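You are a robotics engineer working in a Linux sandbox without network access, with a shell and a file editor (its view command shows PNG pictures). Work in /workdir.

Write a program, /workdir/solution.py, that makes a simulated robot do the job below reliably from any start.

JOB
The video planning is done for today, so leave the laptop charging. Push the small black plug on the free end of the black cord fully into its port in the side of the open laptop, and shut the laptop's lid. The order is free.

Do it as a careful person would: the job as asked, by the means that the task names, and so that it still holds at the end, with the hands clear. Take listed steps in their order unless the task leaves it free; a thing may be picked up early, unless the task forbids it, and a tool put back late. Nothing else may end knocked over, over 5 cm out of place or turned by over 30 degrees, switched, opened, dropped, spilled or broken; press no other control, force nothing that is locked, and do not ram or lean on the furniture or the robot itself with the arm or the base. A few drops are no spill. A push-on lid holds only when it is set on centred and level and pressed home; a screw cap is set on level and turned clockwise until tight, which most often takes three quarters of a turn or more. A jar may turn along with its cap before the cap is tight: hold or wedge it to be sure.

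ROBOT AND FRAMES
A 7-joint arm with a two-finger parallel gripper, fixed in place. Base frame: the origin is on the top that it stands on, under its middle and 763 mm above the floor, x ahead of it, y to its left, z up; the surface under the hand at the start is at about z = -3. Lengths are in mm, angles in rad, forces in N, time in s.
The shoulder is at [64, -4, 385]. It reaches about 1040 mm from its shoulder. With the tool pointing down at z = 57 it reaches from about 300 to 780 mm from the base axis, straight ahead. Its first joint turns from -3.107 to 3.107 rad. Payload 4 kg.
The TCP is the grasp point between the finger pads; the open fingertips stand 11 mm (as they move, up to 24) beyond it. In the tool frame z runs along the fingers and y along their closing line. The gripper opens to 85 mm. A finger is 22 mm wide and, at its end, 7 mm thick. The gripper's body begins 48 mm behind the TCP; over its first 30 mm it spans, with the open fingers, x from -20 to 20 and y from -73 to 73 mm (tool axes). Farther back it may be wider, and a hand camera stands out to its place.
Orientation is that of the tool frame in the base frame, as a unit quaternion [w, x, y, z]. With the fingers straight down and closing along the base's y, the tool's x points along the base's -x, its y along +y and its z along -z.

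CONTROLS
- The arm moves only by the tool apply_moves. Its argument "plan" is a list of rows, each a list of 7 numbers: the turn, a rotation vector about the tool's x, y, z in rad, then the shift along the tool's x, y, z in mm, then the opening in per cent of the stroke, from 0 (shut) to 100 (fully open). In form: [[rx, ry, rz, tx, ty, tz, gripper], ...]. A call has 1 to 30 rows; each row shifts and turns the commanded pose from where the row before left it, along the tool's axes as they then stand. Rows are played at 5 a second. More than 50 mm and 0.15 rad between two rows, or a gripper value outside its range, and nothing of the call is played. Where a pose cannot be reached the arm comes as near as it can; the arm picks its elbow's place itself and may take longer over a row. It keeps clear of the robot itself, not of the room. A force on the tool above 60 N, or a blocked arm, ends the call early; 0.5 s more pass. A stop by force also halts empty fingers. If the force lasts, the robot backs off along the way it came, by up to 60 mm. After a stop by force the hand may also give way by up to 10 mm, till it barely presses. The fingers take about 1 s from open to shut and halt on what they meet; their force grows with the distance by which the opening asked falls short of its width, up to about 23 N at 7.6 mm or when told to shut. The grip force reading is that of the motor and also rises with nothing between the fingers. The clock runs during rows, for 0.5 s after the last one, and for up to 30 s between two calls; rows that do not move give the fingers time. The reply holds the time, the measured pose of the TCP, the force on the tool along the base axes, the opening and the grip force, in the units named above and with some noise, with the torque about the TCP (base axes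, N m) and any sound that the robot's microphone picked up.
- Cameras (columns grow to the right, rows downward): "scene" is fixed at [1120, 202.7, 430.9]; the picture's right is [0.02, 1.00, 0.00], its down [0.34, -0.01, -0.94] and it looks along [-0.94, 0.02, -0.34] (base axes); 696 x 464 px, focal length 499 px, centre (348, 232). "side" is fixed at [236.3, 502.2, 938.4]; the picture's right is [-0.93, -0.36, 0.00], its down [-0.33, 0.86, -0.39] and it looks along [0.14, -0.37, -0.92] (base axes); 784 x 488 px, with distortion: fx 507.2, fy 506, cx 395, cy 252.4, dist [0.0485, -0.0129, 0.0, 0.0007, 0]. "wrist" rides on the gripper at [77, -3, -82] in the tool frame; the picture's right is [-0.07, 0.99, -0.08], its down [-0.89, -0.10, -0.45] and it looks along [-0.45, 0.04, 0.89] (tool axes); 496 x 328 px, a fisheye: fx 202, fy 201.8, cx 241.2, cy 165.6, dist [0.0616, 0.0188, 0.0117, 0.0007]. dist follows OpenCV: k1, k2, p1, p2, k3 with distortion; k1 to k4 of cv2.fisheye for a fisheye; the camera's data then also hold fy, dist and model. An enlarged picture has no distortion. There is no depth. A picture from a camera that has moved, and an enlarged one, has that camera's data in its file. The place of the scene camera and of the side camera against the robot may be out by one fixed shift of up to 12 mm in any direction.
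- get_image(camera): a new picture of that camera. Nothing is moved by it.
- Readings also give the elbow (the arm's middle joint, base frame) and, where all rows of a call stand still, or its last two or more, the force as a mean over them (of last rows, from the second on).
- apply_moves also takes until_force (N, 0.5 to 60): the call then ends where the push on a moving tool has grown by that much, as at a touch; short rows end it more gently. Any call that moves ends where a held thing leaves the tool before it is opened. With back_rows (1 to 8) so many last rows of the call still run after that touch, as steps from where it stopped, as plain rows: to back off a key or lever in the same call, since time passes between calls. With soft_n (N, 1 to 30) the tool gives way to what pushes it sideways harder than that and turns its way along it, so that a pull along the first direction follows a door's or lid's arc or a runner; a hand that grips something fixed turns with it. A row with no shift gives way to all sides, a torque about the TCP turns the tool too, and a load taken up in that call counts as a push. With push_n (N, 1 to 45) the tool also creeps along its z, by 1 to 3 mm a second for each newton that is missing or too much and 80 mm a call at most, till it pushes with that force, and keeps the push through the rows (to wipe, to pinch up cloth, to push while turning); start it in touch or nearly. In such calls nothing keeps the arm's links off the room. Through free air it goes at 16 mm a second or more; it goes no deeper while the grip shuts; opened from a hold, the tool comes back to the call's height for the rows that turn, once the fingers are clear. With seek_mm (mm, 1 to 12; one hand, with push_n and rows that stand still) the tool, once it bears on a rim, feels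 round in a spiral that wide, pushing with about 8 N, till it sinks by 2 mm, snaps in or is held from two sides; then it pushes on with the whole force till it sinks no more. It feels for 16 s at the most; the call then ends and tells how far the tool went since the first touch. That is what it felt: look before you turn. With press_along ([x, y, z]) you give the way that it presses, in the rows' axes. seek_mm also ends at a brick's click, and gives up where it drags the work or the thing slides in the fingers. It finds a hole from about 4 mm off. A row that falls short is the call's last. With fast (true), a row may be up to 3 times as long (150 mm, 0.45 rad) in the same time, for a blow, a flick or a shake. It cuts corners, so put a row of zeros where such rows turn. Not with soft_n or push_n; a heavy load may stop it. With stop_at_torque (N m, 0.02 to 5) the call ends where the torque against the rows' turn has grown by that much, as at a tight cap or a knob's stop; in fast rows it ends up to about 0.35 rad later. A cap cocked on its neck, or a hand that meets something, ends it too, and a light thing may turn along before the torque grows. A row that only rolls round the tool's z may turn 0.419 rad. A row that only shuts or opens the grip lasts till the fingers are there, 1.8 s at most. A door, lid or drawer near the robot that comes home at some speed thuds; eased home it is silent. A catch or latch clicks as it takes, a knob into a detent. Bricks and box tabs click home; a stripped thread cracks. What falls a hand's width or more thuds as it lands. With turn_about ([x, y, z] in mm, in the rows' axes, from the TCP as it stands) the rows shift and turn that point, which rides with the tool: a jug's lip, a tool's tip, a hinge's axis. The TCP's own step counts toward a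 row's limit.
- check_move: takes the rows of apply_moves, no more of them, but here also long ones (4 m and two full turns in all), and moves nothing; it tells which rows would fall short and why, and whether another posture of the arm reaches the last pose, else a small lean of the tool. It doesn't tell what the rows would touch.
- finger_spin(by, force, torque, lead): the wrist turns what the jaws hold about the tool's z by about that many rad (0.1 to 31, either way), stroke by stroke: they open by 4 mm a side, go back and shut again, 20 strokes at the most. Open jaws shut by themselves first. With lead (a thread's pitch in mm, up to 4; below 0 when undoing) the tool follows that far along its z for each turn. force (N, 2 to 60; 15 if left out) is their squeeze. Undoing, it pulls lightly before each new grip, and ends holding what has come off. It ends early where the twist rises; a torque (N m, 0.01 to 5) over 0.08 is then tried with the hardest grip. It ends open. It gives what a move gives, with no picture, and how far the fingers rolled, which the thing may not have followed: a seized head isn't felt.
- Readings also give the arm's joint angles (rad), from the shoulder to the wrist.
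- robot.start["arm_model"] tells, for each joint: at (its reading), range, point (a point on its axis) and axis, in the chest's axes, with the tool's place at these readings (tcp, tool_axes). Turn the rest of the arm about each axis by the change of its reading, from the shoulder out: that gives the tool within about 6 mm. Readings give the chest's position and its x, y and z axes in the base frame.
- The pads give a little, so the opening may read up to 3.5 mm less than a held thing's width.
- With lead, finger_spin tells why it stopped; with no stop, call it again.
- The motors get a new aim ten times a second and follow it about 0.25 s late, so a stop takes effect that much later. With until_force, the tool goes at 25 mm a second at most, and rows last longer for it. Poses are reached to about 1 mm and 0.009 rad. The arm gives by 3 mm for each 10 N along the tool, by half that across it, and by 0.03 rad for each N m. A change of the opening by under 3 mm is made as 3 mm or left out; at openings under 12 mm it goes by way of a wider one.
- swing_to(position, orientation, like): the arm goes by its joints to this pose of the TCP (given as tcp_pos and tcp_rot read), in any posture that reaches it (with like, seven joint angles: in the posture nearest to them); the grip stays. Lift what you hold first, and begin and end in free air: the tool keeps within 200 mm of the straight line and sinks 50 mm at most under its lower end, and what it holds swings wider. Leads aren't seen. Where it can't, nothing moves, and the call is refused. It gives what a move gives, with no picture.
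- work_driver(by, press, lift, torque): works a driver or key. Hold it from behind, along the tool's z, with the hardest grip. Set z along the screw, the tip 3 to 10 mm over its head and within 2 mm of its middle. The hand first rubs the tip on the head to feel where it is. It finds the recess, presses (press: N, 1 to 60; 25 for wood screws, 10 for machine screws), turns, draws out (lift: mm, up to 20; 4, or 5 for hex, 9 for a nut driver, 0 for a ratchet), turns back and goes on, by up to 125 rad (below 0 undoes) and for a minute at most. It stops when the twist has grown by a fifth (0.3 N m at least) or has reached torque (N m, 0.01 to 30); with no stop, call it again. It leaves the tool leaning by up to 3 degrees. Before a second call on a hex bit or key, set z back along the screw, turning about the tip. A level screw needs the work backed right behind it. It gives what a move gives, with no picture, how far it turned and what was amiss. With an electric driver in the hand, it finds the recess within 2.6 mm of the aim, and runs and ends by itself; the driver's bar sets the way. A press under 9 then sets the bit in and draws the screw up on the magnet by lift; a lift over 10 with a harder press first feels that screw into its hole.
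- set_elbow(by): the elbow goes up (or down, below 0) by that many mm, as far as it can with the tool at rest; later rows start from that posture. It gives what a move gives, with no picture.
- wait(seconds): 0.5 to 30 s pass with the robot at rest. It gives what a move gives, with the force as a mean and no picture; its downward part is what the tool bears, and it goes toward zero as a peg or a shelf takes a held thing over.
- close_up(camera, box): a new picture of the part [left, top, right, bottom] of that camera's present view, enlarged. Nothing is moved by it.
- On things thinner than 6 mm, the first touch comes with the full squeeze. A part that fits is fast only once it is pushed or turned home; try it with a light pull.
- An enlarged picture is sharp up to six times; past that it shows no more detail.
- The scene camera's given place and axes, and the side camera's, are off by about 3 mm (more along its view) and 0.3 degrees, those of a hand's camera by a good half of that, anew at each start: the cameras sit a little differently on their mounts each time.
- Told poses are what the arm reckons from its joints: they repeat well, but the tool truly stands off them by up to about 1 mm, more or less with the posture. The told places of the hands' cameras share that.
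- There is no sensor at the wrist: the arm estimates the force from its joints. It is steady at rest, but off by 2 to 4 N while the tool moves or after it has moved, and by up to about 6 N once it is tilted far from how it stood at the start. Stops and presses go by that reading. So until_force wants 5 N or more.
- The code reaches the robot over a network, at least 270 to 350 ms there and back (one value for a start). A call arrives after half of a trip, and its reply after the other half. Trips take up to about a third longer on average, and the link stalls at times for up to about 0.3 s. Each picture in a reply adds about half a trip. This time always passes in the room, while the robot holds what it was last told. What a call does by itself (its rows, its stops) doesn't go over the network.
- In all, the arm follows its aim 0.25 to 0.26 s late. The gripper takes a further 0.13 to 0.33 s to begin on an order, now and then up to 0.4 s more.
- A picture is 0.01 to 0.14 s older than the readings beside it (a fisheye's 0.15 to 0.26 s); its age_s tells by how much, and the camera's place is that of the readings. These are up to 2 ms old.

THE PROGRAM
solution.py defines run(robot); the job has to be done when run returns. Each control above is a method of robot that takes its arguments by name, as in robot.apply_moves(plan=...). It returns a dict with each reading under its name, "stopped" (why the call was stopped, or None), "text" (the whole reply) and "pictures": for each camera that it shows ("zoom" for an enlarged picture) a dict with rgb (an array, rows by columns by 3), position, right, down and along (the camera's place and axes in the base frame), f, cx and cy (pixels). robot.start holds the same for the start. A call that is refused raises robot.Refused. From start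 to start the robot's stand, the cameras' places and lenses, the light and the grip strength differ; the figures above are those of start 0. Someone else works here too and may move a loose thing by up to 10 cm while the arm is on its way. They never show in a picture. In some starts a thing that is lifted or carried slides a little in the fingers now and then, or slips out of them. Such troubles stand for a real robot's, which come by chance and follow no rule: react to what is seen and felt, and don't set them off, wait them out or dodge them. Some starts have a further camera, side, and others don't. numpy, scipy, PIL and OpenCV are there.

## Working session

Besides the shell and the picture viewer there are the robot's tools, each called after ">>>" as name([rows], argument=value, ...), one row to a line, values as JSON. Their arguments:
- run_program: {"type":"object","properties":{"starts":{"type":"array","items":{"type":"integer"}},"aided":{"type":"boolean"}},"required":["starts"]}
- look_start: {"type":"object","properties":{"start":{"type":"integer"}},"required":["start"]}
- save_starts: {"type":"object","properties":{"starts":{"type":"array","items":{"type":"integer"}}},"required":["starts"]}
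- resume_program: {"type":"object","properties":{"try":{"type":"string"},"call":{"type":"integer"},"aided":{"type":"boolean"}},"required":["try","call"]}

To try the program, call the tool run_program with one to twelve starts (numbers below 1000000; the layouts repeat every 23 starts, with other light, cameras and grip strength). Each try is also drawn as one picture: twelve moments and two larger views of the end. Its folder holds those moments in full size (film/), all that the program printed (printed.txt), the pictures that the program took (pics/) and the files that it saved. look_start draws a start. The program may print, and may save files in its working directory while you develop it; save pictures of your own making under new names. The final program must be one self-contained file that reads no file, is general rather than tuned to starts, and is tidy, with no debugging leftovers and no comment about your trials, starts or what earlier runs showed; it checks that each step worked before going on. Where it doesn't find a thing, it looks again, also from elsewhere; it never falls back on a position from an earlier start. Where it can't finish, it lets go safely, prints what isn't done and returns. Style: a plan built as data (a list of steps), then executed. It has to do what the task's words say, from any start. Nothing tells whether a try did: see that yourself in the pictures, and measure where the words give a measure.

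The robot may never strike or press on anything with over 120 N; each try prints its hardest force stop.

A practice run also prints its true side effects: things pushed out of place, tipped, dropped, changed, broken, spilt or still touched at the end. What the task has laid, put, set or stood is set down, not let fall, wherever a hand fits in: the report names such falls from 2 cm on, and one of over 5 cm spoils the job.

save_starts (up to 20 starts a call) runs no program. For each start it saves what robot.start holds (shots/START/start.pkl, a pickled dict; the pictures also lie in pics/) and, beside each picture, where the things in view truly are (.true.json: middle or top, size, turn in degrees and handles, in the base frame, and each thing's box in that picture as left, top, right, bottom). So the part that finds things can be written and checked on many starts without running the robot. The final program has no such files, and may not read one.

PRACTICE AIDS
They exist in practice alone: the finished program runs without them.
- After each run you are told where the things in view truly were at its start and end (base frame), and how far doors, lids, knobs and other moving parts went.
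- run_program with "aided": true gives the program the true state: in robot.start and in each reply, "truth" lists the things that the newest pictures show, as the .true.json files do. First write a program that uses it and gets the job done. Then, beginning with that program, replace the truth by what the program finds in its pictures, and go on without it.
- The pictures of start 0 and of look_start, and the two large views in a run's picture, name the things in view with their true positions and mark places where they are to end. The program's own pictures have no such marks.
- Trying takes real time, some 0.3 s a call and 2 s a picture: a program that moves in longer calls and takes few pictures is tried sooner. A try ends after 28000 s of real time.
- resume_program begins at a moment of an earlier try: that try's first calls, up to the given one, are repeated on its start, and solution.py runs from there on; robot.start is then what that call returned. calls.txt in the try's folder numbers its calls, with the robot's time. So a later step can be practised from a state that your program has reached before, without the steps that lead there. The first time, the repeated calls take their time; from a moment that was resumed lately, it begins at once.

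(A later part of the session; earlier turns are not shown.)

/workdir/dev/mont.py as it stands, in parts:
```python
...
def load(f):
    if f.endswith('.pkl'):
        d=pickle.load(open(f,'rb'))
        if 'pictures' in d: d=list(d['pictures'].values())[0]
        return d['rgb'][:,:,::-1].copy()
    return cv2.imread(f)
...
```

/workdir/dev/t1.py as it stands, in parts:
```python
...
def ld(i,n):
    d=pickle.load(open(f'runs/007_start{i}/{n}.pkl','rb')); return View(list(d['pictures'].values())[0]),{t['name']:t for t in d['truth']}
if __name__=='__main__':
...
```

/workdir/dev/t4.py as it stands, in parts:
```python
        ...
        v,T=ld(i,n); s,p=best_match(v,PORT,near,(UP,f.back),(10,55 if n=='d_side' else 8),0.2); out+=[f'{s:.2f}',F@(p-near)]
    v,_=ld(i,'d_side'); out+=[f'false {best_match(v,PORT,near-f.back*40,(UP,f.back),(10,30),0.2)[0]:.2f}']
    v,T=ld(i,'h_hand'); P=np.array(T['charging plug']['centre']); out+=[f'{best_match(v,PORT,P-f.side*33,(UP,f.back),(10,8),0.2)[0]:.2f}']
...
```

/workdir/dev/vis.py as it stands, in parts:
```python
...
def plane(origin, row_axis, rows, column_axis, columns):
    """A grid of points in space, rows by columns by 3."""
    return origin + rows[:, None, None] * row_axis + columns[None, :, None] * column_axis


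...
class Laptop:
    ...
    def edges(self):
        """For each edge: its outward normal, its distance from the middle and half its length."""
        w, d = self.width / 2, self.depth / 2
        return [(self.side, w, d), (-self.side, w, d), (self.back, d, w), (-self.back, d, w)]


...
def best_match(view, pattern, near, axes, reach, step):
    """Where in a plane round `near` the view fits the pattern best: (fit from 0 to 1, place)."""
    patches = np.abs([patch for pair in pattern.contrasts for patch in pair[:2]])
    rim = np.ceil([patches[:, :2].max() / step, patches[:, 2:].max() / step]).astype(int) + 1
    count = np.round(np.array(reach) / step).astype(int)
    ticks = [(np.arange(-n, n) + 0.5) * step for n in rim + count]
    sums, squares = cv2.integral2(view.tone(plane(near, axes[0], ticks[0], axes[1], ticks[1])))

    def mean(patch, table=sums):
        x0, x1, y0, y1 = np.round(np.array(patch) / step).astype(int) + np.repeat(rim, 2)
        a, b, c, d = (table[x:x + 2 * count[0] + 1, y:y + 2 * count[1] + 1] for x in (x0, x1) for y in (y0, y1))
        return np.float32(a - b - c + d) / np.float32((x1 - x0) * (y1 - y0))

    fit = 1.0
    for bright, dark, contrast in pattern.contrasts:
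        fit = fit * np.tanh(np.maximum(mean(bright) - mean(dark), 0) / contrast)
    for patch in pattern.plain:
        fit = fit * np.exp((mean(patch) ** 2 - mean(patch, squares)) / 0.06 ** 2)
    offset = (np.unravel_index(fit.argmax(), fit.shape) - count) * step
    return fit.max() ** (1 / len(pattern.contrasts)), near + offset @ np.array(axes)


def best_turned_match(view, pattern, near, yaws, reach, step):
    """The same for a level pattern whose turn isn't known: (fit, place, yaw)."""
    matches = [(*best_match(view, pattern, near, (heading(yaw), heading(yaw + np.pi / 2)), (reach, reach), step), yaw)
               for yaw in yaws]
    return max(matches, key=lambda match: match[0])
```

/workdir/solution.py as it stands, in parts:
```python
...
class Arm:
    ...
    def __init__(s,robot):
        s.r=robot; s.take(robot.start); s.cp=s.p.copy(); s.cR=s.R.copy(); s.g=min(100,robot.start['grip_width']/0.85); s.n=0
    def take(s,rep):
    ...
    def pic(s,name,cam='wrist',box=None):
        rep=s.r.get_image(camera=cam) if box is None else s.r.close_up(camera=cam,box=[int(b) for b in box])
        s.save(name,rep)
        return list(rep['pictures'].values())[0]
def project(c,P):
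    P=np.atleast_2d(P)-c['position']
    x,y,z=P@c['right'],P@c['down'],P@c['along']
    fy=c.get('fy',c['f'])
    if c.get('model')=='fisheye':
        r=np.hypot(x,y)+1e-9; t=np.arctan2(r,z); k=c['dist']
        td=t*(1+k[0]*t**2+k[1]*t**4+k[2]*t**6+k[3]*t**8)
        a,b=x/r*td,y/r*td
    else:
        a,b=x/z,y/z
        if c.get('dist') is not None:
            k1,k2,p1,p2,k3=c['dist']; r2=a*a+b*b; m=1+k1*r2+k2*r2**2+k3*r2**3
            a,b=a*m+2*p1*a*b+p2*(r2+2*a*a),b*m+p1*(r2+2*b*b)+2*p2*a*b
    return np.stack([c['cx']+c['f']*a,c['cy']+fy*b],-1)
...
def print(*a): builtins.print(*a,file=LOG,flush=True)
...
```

```bash
cd /workdir && cat > dev/final.py <<'EOF'
"""Plugs the charger into the laptop and shuts the laptop's lid.

Everything is found with the wrist camera and by touch. Lengths are in mm, angles in rad and
forces in N; places are in the base frame. PLAN, at the end, lists the steps.
"""
from collections import Counter
from dataclasses import dataclass
from typing import Callable

import cv2
import numpy as np
from scipy.ndimage import gaussian_filter1d
from scipy.optimize import least_squares
from scipy.spatial.transform import Rotation

UP = np.array([0.0, 0.0, 1.0])
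DEGREE = np.pi / 180

# The robot.
SHOULDER = np.array([60.0, 0.0, 385.0])
ELBOW_UP = [0.6, 0.4, 0.0, 1.4, 0.0, 1.3, -0.4]
STROKE = 85.0
FINGERTIP = 23.5        # how far the nearly shut fingers stand beyond the TCP
CLEAR_HEIGHT = 290.0    # with the TCP this high, the hand passes over the open lid
CLEAR_REACH = 650.0     # how far from the shoulder it gets at that height
LOOKOUTS = [(400, 250, 370), (400, 30, 370), (330, 430, 370), (560, 250, 370), (400, -220, 370)]

# The rough build of the laptop and the plug.
DECK_WIDTH, DECK_DEPTH = 304.0, 210.0
DECK_HEIGHT, SHUT_HEIGHT, PORT_HEIGHT = 11.0, 18.0, 7.1    # over the table
HINGE_INSET = 2.0                   # from the deck's back edge
LID_MIDDLE, LID_BACK = 4.3, 7.3     # off the plane through the hinge
BODY_LENGTH, BODY_WIDTH, BODY_HEIGHT, PIN_LENGTH = 26.0, 11.0, 10.0, 10.0

# How they are handled.
PLUG_OPENING = 28.0
GRIP_SETBACK = 5.0      # from the body's middle to the pads' middle: keeps the fingers off the laptop
CARRY_HEIGHT = 17.0
OVERSHOOT = 4.5         # the arm is springy, so aiming this far past home makes the push
HOME_GAP = 1.2          # the widest gap between body and laptop that counts as home
MOST_SHOVE = 30.0       # how far pushing the plug may move the laptop in all
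LID_BITE = 42.0         # how far the fingers reach over the lid's top edge
UPRIGHT, LOW = 90 * DEGREE, 54 * DEGREE


class Setback(Exception):
    """A step's check showed that the step didn't work."""


def require(condition, otherwise):
    if not condition:
        raise Setback(otherwise)


# ---------------------------------------------------------------------------------- geometry

def heading(yaw):
    return np.array([np.cos(yaw), np.sin(yaw), 0.0])


def level_axes(yaw):
    return heading(yaw), heading(yaw + np.pi / 2)


def at_height(point, height):
    return np.array([point[0], point[1], height])


def turned(axis, angle):
    return Rotation.from_rotvec(axis * angle).as_matrix()


def pointing_down(yaw, lean=0.0):
    """Tool axes with the camera's side toward `yaw` and the fingers leaning that way by `lean`."""
    ahead, left = level_axes(yaw)
    return turned(left, -lean) @ np.column_stack([ahead, -left, -UP])


def span(low, high, step):
    return np.arange(low, high + step / 2, step)


def plane(origin, row_axis, rows, column_axis, columns):
    """A grid of points in space, rows by columns by 3."""
    return origin + rows[:, None, None] * row_axis + columns[None, :, None] * column_axis


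@dataclass
class Laptop:
    """The middle of the laptop's level top, the way that its port faces, and its size."""
    middle: np.ndarray
    yaw: float
    width: float
    depth: float

    @property
    def side(self):
        return level_axes(self.yaw)[0]

    @property
    def back(self):
        return level_axes(self.yaw)[1]

    @property
    def hinge(self):
        return self.middle + self.back * (self.depth / 2 - HINGE_INSET)

    @property
    def lid_length(self):
        return self.depth - HINGE_INSET

    def edges(self):
        """For each edge: its outward normal, its distance from the middle and half its length."""
        w, d = self.width / 2, self.depth / 2
        return [(self.side, w, d), (-self.side, w, d), (self.back, d, w), (-self.back, d, w)]

    def on_lid(self, angle, radius, off=0.0, along=0.0):
        """A point of the lid when open by `angle`: `radius` from the hinge, `off` toward its back."""
        return self.hinge + self.side * along + turned(self.side, -angle) @ (UP * off - self.back * radius)


# ------------------------------------------------------------------------------------ seeing

class View:
    """A picture that is read by places in space instead of by pixels."""

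    def __init__(self, picture):
        self.lens = picture
        self.position = np.array(picture["position"], float)
        self.axes = np.array([picture["right"], picture["down"], picture["along"]], float)
        self.grey = np.asarray(picture["rgb"], np.float32).mean(axis=2)

    def pixels(self, points):
        x, y, z = np.moveaxis((points - self.position) @ self.axes.T, -1, 0)
        lens = self.lens
        if lens.get("model") == "fisheye":
            radius = np.hypot(x, y) + 1e-9
            angle = np.arctan2(radius, z)
            scale = angle * np.polyval([*lens["dist"][::-1], 1.0], angle ** 2) / radius
        else:
            scale = 1 / np.maximum(z, 1.0)
        return lens["cx"] + lens["f"] * x * scale, lens["cy"] + lens.get("fy", lens["f"]) * y * scale

    def covers(self, points):
        u, v = self.pixels(points)
        height, width = self.grey.shape
        return (u > 1) & (u < width - 2) & (v > 1) & (v < height - 2)

    def brightness(self, grid):
        u, v = self.pixels(grid)
        return cv2.remap(self.grey, np.float32(u), np.float32(v), cv2.INTER_LINEAR,
                         borderMode=cv2.BORDER_REPLICATE)

    def tone(self, grid):
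        """Log brightness, whose differences hardly depend on the light."""
        return np.log(self.brightness(grid) + 10)


def along_ray(eye, points, height):
    """Where the lines of sight through `points` reach `height`."""
    rays = points - eye
    return eye + rays * (height - eye[2]) / rays[..., 2:]


def spot_deck(view, near):
    """The deck-sized bright rectangle with the clearest four edges: (fit from 0 to 1, laptop)."""
    step, best = 3.0, (0.0, None)
    ticks = span(-360, 360, step)
    for yaw in span(-40, 40, 2) * DEGREE:
        side, back = level_axes(yaw)
        grid = plane(near, back, ticks, side, ticks)
        tone = cv2.GaussianBlur(view.tone(grid), (0, 0), 0.8)
        rise_back, rise_side = (np.clip(rise / 0.2, -1, 1) for rise in np.gradient(tone))
        rise_side = cv2.blur(rise_side, (1, int(0.9 * DECK_DEPTH / step) | 1))
        rise_back = cv2.blur(rise_back, (int(0.9 * DECK_WIDTH / step) | 1, 1))
        for scale in span(0.92, 1.08, 0.02):
            w, d = (round(scale * size / 2 / step) for size in (DECK_WIDTH, DECK_DEPTH))
            edges = np.array([np.roll(rise_side, w, 1), -np.roll(rise_side, -w, 1),
                              np.roll(rise_back, d, 0), -np.roll(rise_back, -d, 0)])
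            fit = (edges.min(axis=0) + edges.mean(axis=0))[d:-d, w:-w] / 2
            row, column = np.unravel_index(fit.argmax(), fit.shape)
            if fit.max() > best[0]:
                best = fit.max(), Laptop(grid[row + d, column + w], yaw, 2 * w * step, 2 * d * step)
    return best


def edge_points(view, near, normal, stations, reach):
    """Where the view falls from bright to dark along `normal`, at stations along a level edge."""
    grid = plane(near, np.cross(UP, normal), stations, normal, span(-reach, reach, 0.2))
    slope = gaussian_filter1d(view.brightness(grid), 3, axis=1, order=1, mode="nearest")
    return grid[np.arange(len(grid)), slope.argmin(axis=1)]


def fit_deck(views, laptop):
    """Fits place, height, turn and size to several views: (share of edge points that agree, laptop)."""
    def misfit(values, sightings):
        trial = Laptop(values[:3], *values[3:])
        errors = [[(trial.width - DECK_WIDTH) / 5]]
        for eye, edge, points in sightings:
            normal, distance, _ = trial.edges()[edge]
            errors.append((along_ray(eye, points, trial.middle[2]) - trial.middle) @ normal - distance)
        return np.concatenate(errors)

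    for reach in (9, 4):
        seen = []
        for view in views:
            for index, (outward, offset, half) in enumerate(laptop.edges()):
                found = edge_points(view, laptop.middle + outward * offset, outward,
                                    np.linspace(-0.75, 0.75, 25) * half, reach)
                seen.append((view.position, index, found[view.covers(found)]))
        fit = least_squares(misfit, [*laptop.middle, laptop.yaw, laptop.width, laptop.depth], args=(seen,),
                            loss="soft_l1", f_scale=0.5, x_scale=[1, 1, 1, 0.01, 1, 1])
        laptop = Laptop(fit.x[:3], *fit.x[3:])
    return np.mean(np.abs(fit.fun) < 1.5), laptop


def spot_lid(views, laptop):
    """The opening at which all views show the lid's bright top rim over its black frame: (fit, angle)."""
    angles = span(70, 145, 0.25) * DEGREE
    stations = np.linspace(-0.3, 0.42, 15)[:, None] * laptop.width * laptop.side
    best = (0.0, None)
    for radius in laptop.lid_length + span(-8, 6, 1):
        rim = np.array([laptop.on_lid(angle, radius, 1.5) + stations for angle in angles])
        fit = 1.0
        for view in views:
            outward = np.cross(laptop.side, rim - view.position)
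            outward /= np.linalg.norm(outward, axis=2, keepdims=True)
            bright, *dark = (view.tone(rim + outward * by) for by in (1.2, -1.2, -3.5))
            fit = fit * np.tanh(np.maximum(bright - np.max(dark, axis=0), 0)).mean(axis=1) ** (1 / len(views))
        if fit.max() > best[0]:
            best = fit.max(), angles[fit.argmax()]
    return best


@dataclass
class Pattern:
    """How a thing looks in a plane. A patch is (from, to) along the first axis, then the second."""
    contrasts: list     # (brighter patch, darker patch, a clear difference in tone)
    plain: tuple = ()   # patches of even tone


def mirrored(bright, dark, contrast):
    """A contrast together with its mirror image across the first axis."""
    def flip(patch):
        return patch[0], patch[1], -patch[3], -patch[2]
    return [(bright, dark, contrast), (flip(bright), flip(dark), contrast)]


# From above, about the body's middle, first axis toward the cord: a flat top with dark edges.
BODY = Pattern([*mirrored((-11, 0, 3, 4.4), (-11, 0, 4.8, 5.8), 0.2),
                *mirrored((0, 11, 3, 4.4), (0, 11, 4.8, 5.8), 0.2),
                ((10.4, 11.8, -4, 4), (12.2, 13.4, -5, 5), 0.2)],
               plain=((-10, 9, -2.2, 2.2),))
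# The same with the shiny pin ahead of it.
PLUG = Pattern([*BODY.contrasts,
                *mirrored((-22, -18, -1.2, 1.2), (-22, -18, 2.6, 5.6), 0.5),
                *mirrored((-18, -14, -1.2, 1.2), (-18, -14, 2.6, 5.6), 0.5),
                ((-22.6, -19, -1.2, 1.2), (-27, -23.4, -1.6, 1.6), 0.5),
                ((-17, -13.4, -1.2, 1.2), (-11, 11, -3, 3), 0.4)],
               plain=BODY.plain)
# The pin alone, about its tip, as it shows between the fingers.
PIN = Pattern([*mirrored((0, 6, -1.6, 1.6), (0, 6, 1.9, 3.4), 0.5),
               ((-1.3, 0.7, -1, 1), (-2.9, -1.4, -1, 1), 0.5)])
# In the laptop's side, first axis upward: a small black square under the bright top.
PORT = Pattern([*mirrored((-2, 2, 3.6, 5.2), (-1.4, 2.4, -2.2, 2.2), 0.4),
                *mirrored((-1.4, 2.2, 2.4, 4.4), (-1.4, 2.2, 0.4, 2.4), 0.4),
                ((2.8, 4.2, -2, 2), (0.6, 2.6, -2, 2), 0.4),
                ((-4.4, -2, -2, 2), (-1.4, 2.4, -2, 2), 0.4),
                ((12.6, 16, -3, 3), (2.8, 4.2, -3, 3), 0.4)],
               plain=((3.2, 4, -3, 3),))


def best_match(view, pattern, near, axes, reach, step):
    """Where in a plane round `near` the view fits the pattern best: (fit from 0 to 1, place)."""
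    patches = np.abs([patch for pair in pattern.contrasts for patch in pair[:2]])
    rim = np.ceil([patches[:, :2].max() / step, patches[:, 2:].max() / step]).astype(int) + 1
    count = np.round(np.array(reach) / step).astype(int)
    rows, columns = ((np.arange(-n, n) + 0.5) * step for n in rim + count)
    sums, squares = cv2.integral2(view.tone(plane(near, axes[0], rows, axes[1], columns)))

    def mean(patch, table=sums):
        x0, x1, y0, y1 = np.round(np.array(patch) / step).astype(int) + np.repeat(rim, 2)
        a, b, c, d = (table[x:x + 2 * count[0] + 1, y:y + 2 * count[1] + 1] for x in (x0, x1) for y in (y0, y1))
        return np.float32(a - b - c + d) / np.float32((x1 - x0) * (y1 - y0))

    fit = 1.0
    for bright, dark, contrast in pattern.contrasts:
        fit = fit * np.tanh(np.maximum(mean(bright) - mean(dark), 0) / contrast)
    for patch in pattern.plain:
        fit = fit * np.exp((mean(patch) ** 2 - mean(patch, squares)) / 0.07 ** 2)
    offset = (np.unravel_index(fit.argmax(), fit.shape) - count) * step
    return fit.max() ** (1 / len(pattern.contrasts)), near + offset @ np.array(axes)


def best_turned_match(view, pattern, near, yaws, reach, step):
    """The same for a level pattern whose turn isn't known: (fit, place, yaw)."""
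    matches = [(*best_match(view, pattern, near, level_axes(yaw), (reach, reach), step), yaw) for yaw in yaws]
    return max(matches, key=lambda match: match[0])


# ------------------------------------------------------------------------------------ moving

class Arm:
    """Moves the hand to poses, each (position, axes), and keeps its readings and what was heard."""

    def __init__(self, robot):
        self.robot = robot
        self.sounds = ""
        self.read(robot.start)
        self.aim = self.position, self.axes
        self.opening = min(self.width, STROKE)
        self.first_view, self.first_pose = self.look_round(), self.aim

    def read(self, reply):
        self.position = np.array(reply["tcp_pos"], float)
        self.axes = Rotation.from_quat(np.roll(reply["tcp_rot"], -1)).as_matrix()
        self.width = reply["grip_width"]
        self.sounds += str(reply.get("heard") or "")

    def rows(self, way, step):
        """Rows that lead in straight lines from the present aim through the poses of `way`."""
        (position, axes), rows = self.aim, []
        for goal, goal_axes in way:
            shift, turn = goal - position, Rotation.from_matrix(axes.T @ goal_axes).as_rotvec()
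            count = int(max(np.linalg.norm(shift) / step, np.linalg.norm(turn) / 0.14)) + 1
            for _ in range(count):
                rows.append(np.r_[turn / count, axes.T @ shift / count, 100 * self.opening / STROKE].tolist())
                axes = axes @ turned(turn, 1 / count)
            position = goal
        return rows

    def can_follow(self, *way):
        return "would fall short" not in self.robot.check_move(plan=self.rows(way, 100)[:30])["text"]

    def try_move(self, *way, step=45, **options):
        """Follows `way` by `step` a row, comes to rest, and tells whether it got to the end."""
        rows = self.rows([*way, way[-1]], step)
        for first in range(0, len(rows), 30):
            reply = self.robot.apply_moves(plan=rows[first:first + 30], **options)
            self.read(reply)
            if reply["stopped"] or "out of reach" in reply["text"]:
                break
        else:
            if np.linalg.norm(self.position - way[-1][0]) < 20:
                self.aim = way[-1]
                return True
        self.aim = self.position, self.axes
        return False

    def move(self, *way, **options):
        require(self.try_move(*way, **options), "the hand was stopped on its way")

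    def shifted(self, by):
        return self.aim[0] + by, self.aim[1]

    def swing(self, position, axes):
        turn = np.roll(Rotation.from_matrix(axes).as_quat(), 1)
        reply = self.robot.swing_to(position=position.tolist(), orientation=turn.tolist(), like=ELBOW_UP)
        self.read(reply)
        self.aim = (self.position, self.axes) if reply["stopped"] else (position, axes)

    def grip(self, opening):
        self.opening = opening
        self.try_move(self.aim)

    def feel_down(self, distance, force):
        """Lowers the hand slowly and tells whether it met something."""
        return not self.try_move(self.shifted(-UP * distance), step=2, until_force=force)

    @staticmethod
    def high_over(point, height=CLEAR_HEIGHT):
        """The place above `point`, clear of what is on the table, or the nearest one in reach."""
        out = at_height(point - SHOULDER, 0)
        return at_height(SHOULDER + out * min(1, CLEAR_REACH / np.linalg.norm(out)), height)

    def rise(self):
        position, axes = self.aim
        if position[2] < CLEAR_HEIGHT - 5:
            self.try_move(self.shifted(UP * 40), (self.high_over(position), axes))

    def hover(self, point, yaw, height=CLEAR_HEIGHT):
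        """Brings the camera straight over `point`, as nearly as the arm can."""
        position, first_axes = self.first_pose
        axes = pointing_down(yaw)
        camera = axes @ first_axes.T @ (self.first_view.position - position)
        self.rise()
        self.try_move((self.high_over(point - camera, height), axes))

    def look_round(self):
        return View(self.robot.get_image(camera="wrist")["pictures"]["wrist"])

    def look_at(self, point, radius):
        """An enlarged view of what lies within `radius` of `point`."""
        view, (position, axes) = self.first_view, self.first_pose
        point = position + axes @ self.axes.T @ (point - self.position)
        size = np.array(view.grey.shape[::-1])
        half = max(view.lens["f"] * np.arctan(radius / np.linalg.norm(point - view.position)), size[0] / 12)
        half = np.minimum(half, size / 2)
        middle = np.clip(view.pixels(point), half, size - half)
        box = [int(edge) for edge in (*(middle - half), *(middle + half))]
        return View(self.robot.close_up(camera="wrist", box=box)["pictures"]["zoom"])


# ----------------------------------------------------------------------------------- the job

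class Job:
    """The steps, and what they have found out so far. Each step raises Setback if it didn't work."""

    def __init__(self, robot):
        self.arm = Arm(robot)
        self.laptop = None
        self.seen_table = None      # the table's height by the camera
        self.felt_table = None      # and by the fingers
        self.port = None            # the middle of the port's mouth
        self.plug = None            # the middle of the lying plug's body
        self.plug_yaw = None        # the way from its pin to its cord
        self.lean = 0.0             # of the hand that holds the plug
        self.grip_height = None     # of the TCP when it took the plug; None with no plug in the hand
        self.pin = None             # the held pin's tip, in tool axes
        self.shoved = 0.0           # how far pushing the plug has moved the laptop
        self.lid_angle = None
        self.on_lid = False         # whether the fingers are astride the lid

    # The laptop and its port.

    def find_laptop(self):
        arm = self.arm
        arm.rise()
        arm.grip(STROKE)
        for lookout in np.array(LOOKOUTS, float):
            arm.swing(lookout, pointing_down(0))
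            fit, laptop = spot_deck(arm.look_round(), at_height(lookout, DECK_HEIGHT) - 40 * heading(0))
            if fit < 0.65:
                continue
            views = []
            for out in (90, 270):
                arm.hover(laptop.middle + laptop.side * out, laptop.yaw, 330)
                views.append(arm.look_at(laptop.middle + laptop.side * 20, 200))
            agreed, laptop = fit_deck(views, laptop)
            if agreed > 0.75 and abs(laptop.width / DECK_WIDTH - 1) < 0.1:
                self.laptop = laptop
                self.seen_table = laptop.middle[2] - (SHUT_HEIGHT if self.lid_angle == 0 else DECK_HEIGHT)
                return
        raise Setback("the laptop isn't to be seen")

    def see_port(self, view, near, reach):
        fit, place = best_match(view, PORT, near, (UP, self.laptop.back), (8, reach), 0.2)
        if fit > 0.8:
            self.port = along_ray(view.position, place, near[2])
        return fit > 0.8

    def find_port(self):
        arm, laptop = self.arm, self.laptop
        axes = pointing_down(laptop.yaw)
        wall = at_height(laptop.middle + laptop.side * laptop.width / 2, self.seen_table + PORT_HEIGHT)
        arm.move((arm.high_over(wall + laptop.side * 80 + laptop.back * 55), axes))
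        for along, out in ((55, 70), (70, 55), (0, 70), (-55, 70)):
            near = wall + laptop.back * along
            arm.move((near + laptop.side * out + UP * 45, axes))
            if self.see_port(arm.look_at(near, 50), near, 32):
                return
        raise Setback("the port isn't to be seen")

    # The plug.

    def find_plug(self):
        arm, laptop = self.arm, self.laptop
        for out, along in ((130, -20), (60, 40), (130, 170), (130, -210), (300, 80), (300, -120)):
            near = at_height(self.port + laptop.side * out + laptop.back * along, self.seen_table + BODY_HEIGHT - 1)
            arm.hover(near, laptop.yaw)
            fit, place, yaw = best_turned_match(arm.look_at(near, 160), PLUG, near,
                                                span(-180, 175, 5) * DEGREE, 140, 0.7)
            if fit < 0.6:
                continue
            arm.hover(place, laptop.yaw)
            fit, self.plug, self.plug_yaw = best_turned_match(arm.look_at(place, 50), PLUG, place,
                                                              yaw + span(-8, 8, 0.5) * DEGREE, 15, 0.2)
            if fit > 0.75:
                return
        raise Setback("the plug isn't to be seen")

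    def over_plug(self, body, yaw, height):
        """The hand's pose with its fingertips `height` over the table where they grip the body."""
        axes = pointing_down(yaw, self.lean)
        return at_height(body + heading(yaw) * GRIP_SETBACK, self.seen_table + height) - axes[:, 2] * FINGERTIP, axes

    def see_pin(self, view, near, yaw):
        fit, tip = best_match(view, PIN, near, level_axes(yaw), (8, 7), 0.1)
        require(fit > 0.8, "the plug's pin isn't where it was")
        return tip

    def pick_up_plug(self):
        arm, yaw = self.arm, self.plug_yaw
        arm.opening = PLUG_OPENING
        for self.lean in (0.0, 0.15, 0.3):
            place, axes = self.over_plug(self.plug, yaw, 22)
            way = [(arm.high_over(place), axes), (place + UP * 80, axes), (place, axes)]
            if arm.can_follow(*way, self.over_plug(self.plug * 1.02, yaw, 0)):
                break
        arm.move(*way)
        tip = at_height(self.plug - heading(yaw) * (BODY_LENGTH / 2 + PIN_LENGTH), self.seen_table + BODY_HEIGHT / 2)
        tip = self.see_pin(arm.look_at(tip, 25), tip, yaw)
        require(arm.feel_down(40, 6), "the fingers didn't reach the table")
        table = arm.position[2] - FINGERTIP * np.cos(self.lean) - 11 * np.sin(self.lean)
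        require(abs(table - self.seen_table) < 11, "the fingers met something over the table")
        arm.move(arm.shifted(UP * 2))
        arm.grip(0)
        self.grip_height = arm.position[2]
        require(abs(arm.width - BODY_WIDTH) < 3, "the fingers didn't close on the plug's body")
        self.pin = arm.axes.T @ (self.see_pin(arm.look_at(tip, 25), tip, yaw) - arm.position)
        self.felt_table = table

    def held_tip(self):
        return self.arm.position + self.arm.axes @ self.pin

    def before_port(self, gap, above=0.0):
        """The hand's pose with the pin's tip `gap` short of the port and `above` its axis."""
        axes = pointing_down(self.laptop.yaw, self.lean)
        height = self.grip_height + PORT_HEIGHT - BODY_HEIGHT / 2 + above
        return at_height(self.port + self.laptop.side * gap - axes @ self.pin, height), axes

    def sight_pin_and_port(self):
        """One look between the fingers shows that the plug hasn't slid, and where the port is from it."""
        tip = self.held_tip()
        view = self.arm.look_at(self.port, 35)
        slide = np.linalg.norm(self.see_pin(view, tip, self.laptop.yaw) - tip)
        require(slide < 1.0, "the plug has slid in the fingers")
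        require(self.see_port(view, self.port, 6), "the port isn't where it was")

    def bring_plug_to_port(self):
        arm = self.arm
        arm.move(arm.shifted(UP * CARRY_HEIGHT), step=10)
        arm.move(self.before_port(38, CARRY_HEIGHT - 2), step=20)
        self.sight_pin_and_port()
        arm.move(self.before_port(20, CARRY_HEIGHT - 2), self.before_port(12), self.before_port(9), step=10)
        self.sight_pin_and_port()
        arm.move(self.before_port(4))

    def wall_gap(self, view, root, stations):
        """How far the laptop's side lies ahead of the pin's root."""
        side = self.laptop.side
        edge = edge_points(view, at_height(root - side * 4, self.laptop.middle[2]), side, np.array(stations), 10)
        return np.median((root - edge) @ side)

    def push(self, distance):
        """One brisk stroke: under a slow one a laptop on a smooth table creeps away."""
        self.arm.try_move(self.arm.shifted(-self.laptop.side * (distance + OVERSHOOT)), step=8)

    def release_plug(self):
        """Takes nearly all of the push off, without pulling, and opens."""
        arm, side = self.arm, self.laptop.side
        arm.try_move(arm.shifted(side * max(0, (arm.position - arm.aim[0]) @ side - 1)))
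        arm.grip(PLUG_OPENING)
        self.grip_height = None

    def push_plug_home(self):
        arm, side = self.arm, self.laptop.side
        gap = (self.held_tip() - self.port) @ side + PIN_LENGTH
        arm.sounds = ""
        for _ in range(4):
            if self.shoved > MOST_SHOVE:
                break
            self.push(gap)
            root = self.held_tip() + side * PIN_LENGTH
            gap = max(0, self.wall_gap(arm.look_at(root, 25), root, (-3.5, -3, 3, 3.5)))
            moved = max(0, (self.port - root) @ side + gap)
            self.port, self.shoved = self.port - side * moved, self.shoved + moved
            if gap > PIN_LENGTH - 1.5 or ("snap" in arm.sounds and gap < HOME_GAP):
                break
        if gap > PIN_LENGTH - 1.5 and "snap" not in arm.sounds:
            arm.move(self.before_port(25), step=10)
            raise Setback("the pin didn't enter the port")
        self.release_plug()

    def make_sure_of_plug(self):
        """Checks from above that the body lies against the laptop, and pushes again if it doesn't."""
        arm, laptop = self.arm, self.laptop
        for pushes_left in (2, 1, 0):
            arm.hover(self.port, laptop.yaw)
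            near = self.port + laptop.side * BODY_LENGTH / 2 + UP * (BODY_HEIGHT / 2 - 1)
            view = arm.look_at(near, 60)
            fit, body, _ = best_turned_match(view, BODY, near, laptop.yaw + span(-6, 6, 1) * DEGREE, 25, 0.2)
            require(fit > 0.6, "the plug isn't at the port")
            gap = self.wall_gap(view, body - laptop.side * BODY_LENGTH / 2, (-12, -10, -8, 8, 10, 12))
            if gap < HOME_GAP:
                return
            require(pushes_left and gap < PIN_LENGTH - 1.5 and self.shoved < MOST_SHOVE, "the plug isn't fully in")
            place, axes = self.over_plug(body, laptop.yaw, self.felt_table - self.seen_table + 4 + 11 * self.lean)
            arm.opening = PLUG_OPENING
            arm.move((arm.high_over(place), axes), (place + UP * 20, axes))
            arm.move((place, axes), step=4, until_force=8)
            arm.grip(0)
            self.push(gap)
            self.shoved += OVERSHOOT
            self.release_plug()

    # The lid.

    def measure_lid(self):
        arm, laptop = self.arm, self.laptop
        for stations in ((-150, 70), (-220, -60)):
            views = []
            for along in stations:
                arm.hover(laptop.hinge + laptop.side * 110 + laptop.back * along, laptop.yaw, 350)
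                views.append(arm.look_at(laptop.on_lid(115 * DEGREE, laptop.lid_length, along=30), 150))
            fit, angle = spot_lid(views, laptop)
            if fit > 0.45:
                self.lid_angle = angle
                return
        raise Setback("the lid's top edge isn't to be seen")

    def astride_lid(self, angle, hold, bite=LID_BITE, askew=0.0):
        """The hand's pose with its fingertips `bite` past the lid's top edge.

        `hold` is (place along the edge, lean in the lid's plane); `askew` tips the hand forward out of that plane.
        """
        laptop, (along, lean) = self.laptop, hold
        square = turned(laptop.side, UPRIGHT - angle) @ pointing_down(laptop.yaw, lean)
        axes = turned(laptop.side, askew) @ square
        tips = laptop.on_lid(angle, laptop.lid_length, LID_MIDDLE, along) + (square if bite > 0 else axes)[:, 2] * bite
        return tips - axes[:, 2] * FINGERTIP, axes

    def turn_lid(self, goal, holds):
        """Grips the lid's top edge and turns it about the hinge: unlike a push, that leaves the laptop in place."""
        arm, angle = self.arm, self.lid_angle
        if angle < goal + 3 * DEGREE:
            return
        askew = max(0, angle - 107 * DEGREE)
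        for hold in holds:
            way_in = [self.astride_lid(angle, hold, -35, askew)]
            way_in += [self.astride_lid(angle, hold, LID_BITE * part, askew * (1 - part)) for part in (0, 0.5, 1)]
            if arm.can_follow(*way_in, *(self.astride_lid(a, hold) for a in np.linspace(angle, goal, 4)[1:]),
                              self.astride_lid(goal, hold, -25)):
                break
        else:
            raise Setback("the lid's top edge is out of reach")
        arm.opening = 50
        arm.move(way_in[0])
        self.on_lid = True
        arm.move(*way_in[1:], step=5, until_force=10)
        arm.grip(0)
        require(1.5 < arm.width < 10, "the fingers didn't close on the lid")
        arrived = arm.try_move(*(self.astride_lid(a, hold) for a in np.linspace(angle, goal, 14)[1:]))
        self.lid_angle = np.arctan2(-arm.axes[2, 2], arm.axes[:, 2] @ self.laptop.back)
        require(arrived and arm.width > 1.5, "the lid didn't follow the hand")
        self.leave_lid()

    def leave_lid(self):
        self.arm.grip(max(self.arm.opening, 26))
        self.arm.try_move(self.arm.shifted(-self.arm.axes[:, 2] * (LID_BITE + 25)), step=25)
        self.on_lid = False

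    def bring_lid_upright(self):
        self.turn_lid(UPRIGHT, [(0, 0.3), (60, 0.5), (-60, 0.3), (110, 0.65), (0, 0.6), (-100, 0.5)])

    def tip_lid_forward(self):
        along = np.clip(SHOULDER[0] + 360 - self.laptop.hinge[0], -110, 110)
        self.turn_lid(LOW, [(along, 0.0), (110, -0.25), (along, 0.3), (110, -0.5)])

    def press_lid_shut(self):
        """Follows the lid down with the shut fingertips on its back, then presses until it lies on the deck."""
        arm, laptop = self.arm, self.laptop
        axes = pointing_down(laptop.yaw)
        along = np.clip(SHOULDER[0] + 320 - laptop.hinge[0], -90, 90)
        arc = [(laptop.on_lid(angle, 0.8 * laptop.lid_length, LID_BACK, along) + laptop.back * 7 + UP * FINGERTIP, axes)
               for angle in np.linspace(self.lid_angle + 4 * DEGREE, 4 * DEGREE, 16)]
        arm.opening = 0
        arm.move(arm.shifted(UP * 30), (arc[0][0] + UP * 80, axes), (arc[0][0] + UP * 10, axes))
        arm.sounds = ""
        arm.move(*arc)
        for force in (8, 25, 45):
            require(arm.feel_down(30, force), "the lid isn't under the fingers")
            table, margin = (self.seen_table, 8) if self.felt_table is None else (self.felt_table, 3)
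            down = abs(arm.position[2] - FINGERTIP - SHUT_HEIGHT - table) < margin
            if down and "click" in arm.sounds:
                break
        require(down, "the lid doesn't lie on the deck")
        self.lid_angle = 0
        arm.rise()

    def let_go(self):
        """Sets down or frees whatever the hand has, and lifts the hand clear."""
        arm = self.arm
        if self.on_lid:
            self.leave_lid()
        if self.grip_height is not None:
            if arm.width > 2:
                arm.feel_down(arm.position[2] - self.grip_height, 6)
            arm.grip(PLUG_OPENING)
            self.grip_height = None
        arm.rise()


# ---------------------------------------------------------------------------------- the plan

@dataclass
class Step:
    goal: str           # the part of the job that the step serves
    action: Callable
    back: int           # how many steps to go back after a setback
    tries: int = 3


PLUG_IN, SHUT_LID = "plug the charger in", "shut the lid"

PLAN = [
    Step(PLUG_IN, Job.find_laptop, back=0, tries=2),
    Step(PLUG_IN, Job.find_port, back=1),
    Step(PLUG_IN, Job.find_plug, back=2, tries=2),
    Step(PLUG_IN, Job.pick_up_plug, back=1, tries=5),
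    Step(PLUG_IN, Job.bring_plug_to_port, back=4, tries=7),
    Step(PLUG_IN, Job.push_plug_home, back=5),
    Step(PLUG_IN, Job.make_sure_of_plug, back=6, tries=2),
    Step(SHUT_LID, Job.find_laptop, back=0, tries=2),
    Step(SHUT_LID, Job.measure_lid, back=1),
    Step(SHUT_LID, Job.bring_lid_upright, back=2),
    Step(SHUT_LID, Job.tip_lid_forward, back=0),
    Step(SHUT_LID, Job.press_lid_shut, back=0),
    Step(PLUG_IN, Job.make_sure_of_plug, back=12, tries=2),
]


def run(robot):
    job, setbacks, given_up = Job(robot), Counter(), {}
    index = 0
    while index < len(PLAN):
        step = PLAN[index]
        try:
            if step.goal not in given_up and not (step.goal == SHUT_LID and job.lid_angle == 0):
                step.action(job)
            index += 1
        except (Setback, robot.Refused) as trouble:
            print(f"{step.action.__name__}: {trouble}")
            job.let_go()
            setbacks[index] += 1
            if setbacks[index] < step.tries:
                index -= step.back
            else:
                given_up[step.goal] = trouble
    job.let_go()
    for goal, trouble in given_up.items():
        print(f"Not done: {goal} ({trouble}).")
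    if not given_up:
        print("The plug is home and the lid is shut.")
EOF
cat > dev/wrap.py <<'EOF'

# ======== dev logging wrapper
import pickle, time
np.set_printoptions(suppress=True, precision=2, linewidth=200)
LOG = open('log.txt', 'w')
def log(*a): print(*a, file=LOG, flush=True)
TRUTH = {}; STATE = {'n': 0, 'depth': 0, 't': 0}
def fmt(x):
    if isinstance(x, tuple): return ' '.join(fmt(y) for y in x)
    if isinstance(x, (float, np.floating)): return f'{x:.3f}'
    if isinstance(x, Laptop): return f'hinge {x.hinge} yaw {x.yaw/DEGREE:.2f} {x.width:.1f}x{x.depth:.1f}'
    return str(x)
def traced(f):
    def g(*a, **k):
        STATE['depth'] += 1
        try: r = f(*a, **k)
        finally: STATE['depth'] -= 1
        if not STATE['depth']:
            pat = [n for n in ('BODY', 'PLUG', 'PIN', 'PORT') if len(a) > 1 and a[1] is globals()[n]]
            log('   ', f.__name__, *pat, f'v{STATE["n"]}', fmt(r), ('d', r[1] - a[2])[1] if pat else '')
        return r
    return g
for _n in ('spot_deck', 'fit_deck', 'spot_lid', 'best_match', 'best_turned_match'): globals()[_n] = traced(globals()[_n])
Job.wall_gap = traced(Job.wall_gap)
class Spy:
    def __init__(s, r): s.r = r; s.start = r.start; s.Refused = r.Refused; s.note(r.start)
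    def note(s, rep):
        for t in rep.get('truth') or []: TRUTH[t['name']] = t
    def __getattr__(s, name):
        def call(**k):
            rep = getattr(s.r, name)(**k); s.note(rep); STATE['t'] = rep.get('time_s', STATE['t'])
            if name in ('close_up', 'get_image'):
                STATE['n'] += 1; pickle.dump({'pictures': rep['pictures'], 'truth': list(TRUTH.values())}, open(f'v{STATE["n"]}.pkl', 'wb'))
            elif name == 'check_move':
                if 'fall short' in rep['text']: log('    check', rep['text'][:200])
            else:
                log('      mv', rep['tcp_pos'], 'F', rep['contact_force'], 'w', rep['grip_width'], rep.get('heard') or '', (rep['stopped'] or '')[:90], *[v for k_, v in rep.items() if 'reach' in k_])
            return rep
        return call
def truth():
    if 'laptop lid' not in TRUTH or 'charging plug' not in TRUTH: return ''
    lid, pl = TRUTH['laptop lid'], TRUTH['charging plug']; ax = -np.array(lid['axis']); ax /= np.linalg.norm(ax)
    d = np.array(pl['centre']) - lid['pivot']
    return f"piv {lid['pivot']} lid {lid['now']} ({lid['now']*DEGREE:.3f}) plug {pl['centre']} {pl['yaw']-90} tilt {pl['tilt']} seat {d@ax-165:.1f}"
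def stepped(f):
    def g(job):
        log(f.__name__, 't', STATE['t'], truth())
        try: HOOK(f.__name__, job); f(job)
        except Exception as e: log('  SETBACK', repr(e)); raise
    g.__name__ = f.__name__
    return g
def HOOK(name, job): pass
_run = run
def run(robot):
    for s in PLAN: s.action = stepped(s.action)
    _run(Spy(robot)); log('END', STATE['t'], truth())
EOF
cat dev/final.py dev/wrap.py > solution.py
cat > dev/t5.py <<'EOF'
import pickle
from final import *
np.set_printoptions(suppress=True,precision=1,linewidth=200)
def ld(i,n):
    d=pickle.load(open(f'runs/007_start{i}/{n}.pkl','rb')); return View(list(d['pictures'].values())[0]),{t['name']:t for t in d['truth']}
for i in [2,4,5,6,7,8,9,10,11,12]:
    a,T=ld(i,'a'); s,l=spot_deck(a,np.array([350,250,6.])); q,f=fit_deck([ld(i,'a_lap')[0],ld(i,'b_lap')[0]],l)
    near=f.middle+f.side*f.width/2+f.back*57-UP*4; F=np.array([f.side,f.back,UP]); out=[i]
    for n in ['d_side','e_port','i_hand']:
        v,T=ld(i,n); s,p=best_match(v,PORT,near,(UP,f.back),(10,55 if n=='d_side' else 8),0.2); out+=[f'{s:.2f}',(F@(p-near))[1:]]
    v,_=ld(i,'d_side'); out+=[f'false {best_match(v,PORT,near-f.back*40,(UP,f.back),(10,30),0.2)[0]:.2f}']
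    J=Job.__new__(Job); J.laptop=f
    for n in ['k_seat','l_seat']:
        v,T=ld(i,n); fit,body,_=best_turned_match(v,BODY,p+f.side*13+UP*4,f.yaw+span(-6,6,1)*DEGREE,25,0.2)
        out+=[n,f'{fit:.2f}',(F@(body-p))[:2],'gap %.1f'%J.wall_gap(v,body-f.side*13,(-12,-10,-8,8,10,12))]
    s,an=spot_lid([ld(i,'a_lid')[0]],f); out+=[f'lid {s:.2f} {an/DEGREE:.0f}']
    print(*out)
EOF
python3 dev/t5.py
```

```text
2 0.93 [ 0.8 -2.2] 0.93 [ 0.8 -2. ] 0.90 [ 0.6 -2.4] false 0.62 k_seat 0.97 [14.   0.2] gap 0.6 l_seat 0.96 [13.4  1. ] gap 0.6 lid 0.79 122
4 0.96 [ 2.6 -2. ] 0.92 [ 2.2 -1.8] 0.93 [ 1.8 -1.6] false 0.65 k_seat 0.97 [13.   0.4] gap 0.4 l_seat 0.97 [13.  -0.2] gap 0.4 lid 0.76 132
5 0.97 [ 2.4 -1.6] 0.96 [ 2.2 -2. ] 0.73 [-1.4 -9. ] false 0.69 k_seat 0.98 [14.3  3.6] gap 1.4 l_seat 0.98 [13.4  3.6] gap 1.3 lid 0.77 130
6 0.96 [ 1.2 -1.4] 0.95 [ 1.4 -1.6] 0.91 [ 1.4 -1.4] false 0.65 k_seat 0.97 [13.2 -0. ] gap 0.6 l_seat 0.98 [12.8  0.2] gap 0.7 lid 0.77 130
7 0.92 [ 1.  -0.8] 0.95 [ 1.  -0.2] 0.98 [ 0.6 -0.4] false 0.59 k_seat 0.98 [11.6  0.8] gap 0.8 l_seat 0.98 [11.   1.2] gap 0.6 lid 0.78 133
8 0.97 [ 1.6 -0.6] 0.94 [ 1.4 -0.6] 0.95 [ 1.4 -0.2] false 0.73 k_seat 0.97 [13.2  0.6] gap 0.6 l_seat 0.95 [13.4 -0.2] gap 0.4 lid 0.83 124
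9 0.96 [ 2.6 -0.2] 0.92 [2.4 0.2] 0.96 [2.4 0.4] false 0.63 k_seat 0.97 [10.2  0.2] gap 0.7 l_seat 0.98 [10.  -0.2] gap 0.7 lid 0.82 120
10 0.96 [3.2 0.6] 0.92 [3.2 1.2] 0.89 [3.8 1.4] false 0.64 k_seat 0.97 [11.2  0.2] gap 0.8 l_seat 0.96 [11.8 -2.2] gap 0.4 lid 0.81 121
11 0.92 [ 2.8 -1.2] 0.94 [ 2.8 -0.8] 0.97 [ 2.6 -0.6] false 0.69 k_seat 0.97 [10.8 -0.8] gap 0.5 l_seat 0.97 [11.2 -2.8] gap 0.2 lid 0.79 124
12 0.96 [ 1.  -0.8] 0.93 [ 1.2 -0.6] 0.82 [-3.  -7.6] false 0.71 k_seat 0.98 [10.5  3.6] gap 1.1 l_seat 0.98 [11.2  4.8] gap 1.4 lid 0.78 123
```

>>> run_program(starts=[0], aided=true)

```text
start 0: the program ran to its end; ended at 158 s after 93 calls; force stops 0; side effects: none; picture: runs/019_start0/film.png
truly, at the start (base frame, mm): charging plug middle [601.0, 286.0, 2.0], turned 122.0 degrees; laptop lid middle [328.0, 447.0, 88.0], turned to 127.4 degrees (shut 0.0, open 127.0); sealed resin bottle middle [435.0, 6.0, 72.0], turned 69.0 degrees; sealed hardener bottle middle [578.0, 50.0, 72.0], turned 12.0 degrees; usb stick middle [599.0, 200.0, 1.0], turned 26.0 degrees; trackpad middle [336.0, 217.0, 7.0], slid to -0.0 (shut 0.0, open 1.0)
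truly, at the end (base frame, mm): charging plug middle [597.0, 291.0, 2.0], turned 120.0 degrees; laptop lid middle [334.0, 274.0, 13.0], turned to -0.0 degrees (shut 0.0, open 127.0); right alt key middle [384.0, 274.0, 8.0], slid to -0.0 (shut 0.0, open 1.0); delete key middle [405.0, 274.0, 8.0], slid to -0.0 (shut 0.0, open 1.0); trackpad middle [336.0, 217.0, 7.0], slid to -0.0 (shut 0.0, open 1.0); left arrow key middle [424.0, 275.0, 8.0], slid to -0.0 (shut 0.0, open 1.0); comma key middle [381.0, 292.0, 8.0], slid to -0.0 (shut 0.0, open 1.0); full stop key middle [400.0, 293.0, 8.0], slid to -0.0 (shut 0.0, open 1.0); m key middle [362.0, 291.0, 8.0], slid to -0.0 (shut 0.0, open 1.0); down arrow key middle [443.0, 271.0, 8.0], slid to -0.0 (shut 0.0, open 1.0); slash key middle [419.0, 293.0, 8.0], slid to -0.0 (shut 0.0, open 1.0); space key middle [324.0, 272.0, 8.0], slid to -0.0 (shut 0.0, open 1.0); n key middle [343.0, 291.0, 8.0], slid to -0.0 (shut 0.0, open 1.0); up arrow key middle [443.0, 280.0, 8.0], slid to -0.0 (shut 0.0, open 1.0); l key middle [390.0, 311.0, 8.0], slid to -0.0 (shut 0.0, open 1.0); k key middle [371.0, 310.0, 8.0], slid to -0.0 (shut 0.0, open 1.0)
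truly, parts that move: laptop lid turns from 0 (shut) to 127 (open) degrees: 127.4 at the start, -0 to 127.4 on the way, -0 at the end; trackpad slides from 0 (shut) to 1 (open) mm: -0 at the start, -0 to -0 on the way, -0 at the end; delete key slides from 0 (shut) to 1 (open) mm: -0 at the start, -0 to -0 on the way, -0 at the end; right alt key slides from 0 (shut) to 1 (open) mm: -0 at the start, -0 to -0 on the way, -0 at the end; left arrow key slides from 0 (shut) to 1 (open) mm: -0 at the start, -0 to -0 on the way, -0 at the end; full stop key slides from 0 (shut) to 1 (open) mm: -0 at the start, -0 to -0 on the way, -0 at the end; comma key slides from 0 (shut) to 1 (open) mm: -0 at the start, -0 to -0 on the way, -0 at the end; slash key slides from 0 (shut) to 1 (open) mm: -0 at the start, -0 to -0 on the way, -0 at the end
pick_up_plug: the plug's pin isn't where it was
pick_up_plug: the plug's pin isn't where it was
pick_up_plug: the plug's pin isn't where it was
pick_up_plug: the plug's pin isn't where it was
pick_up_plug: the plug's pin isn't where it was
Not done: plug the charger in (the plug's pin isn't where it was).
```

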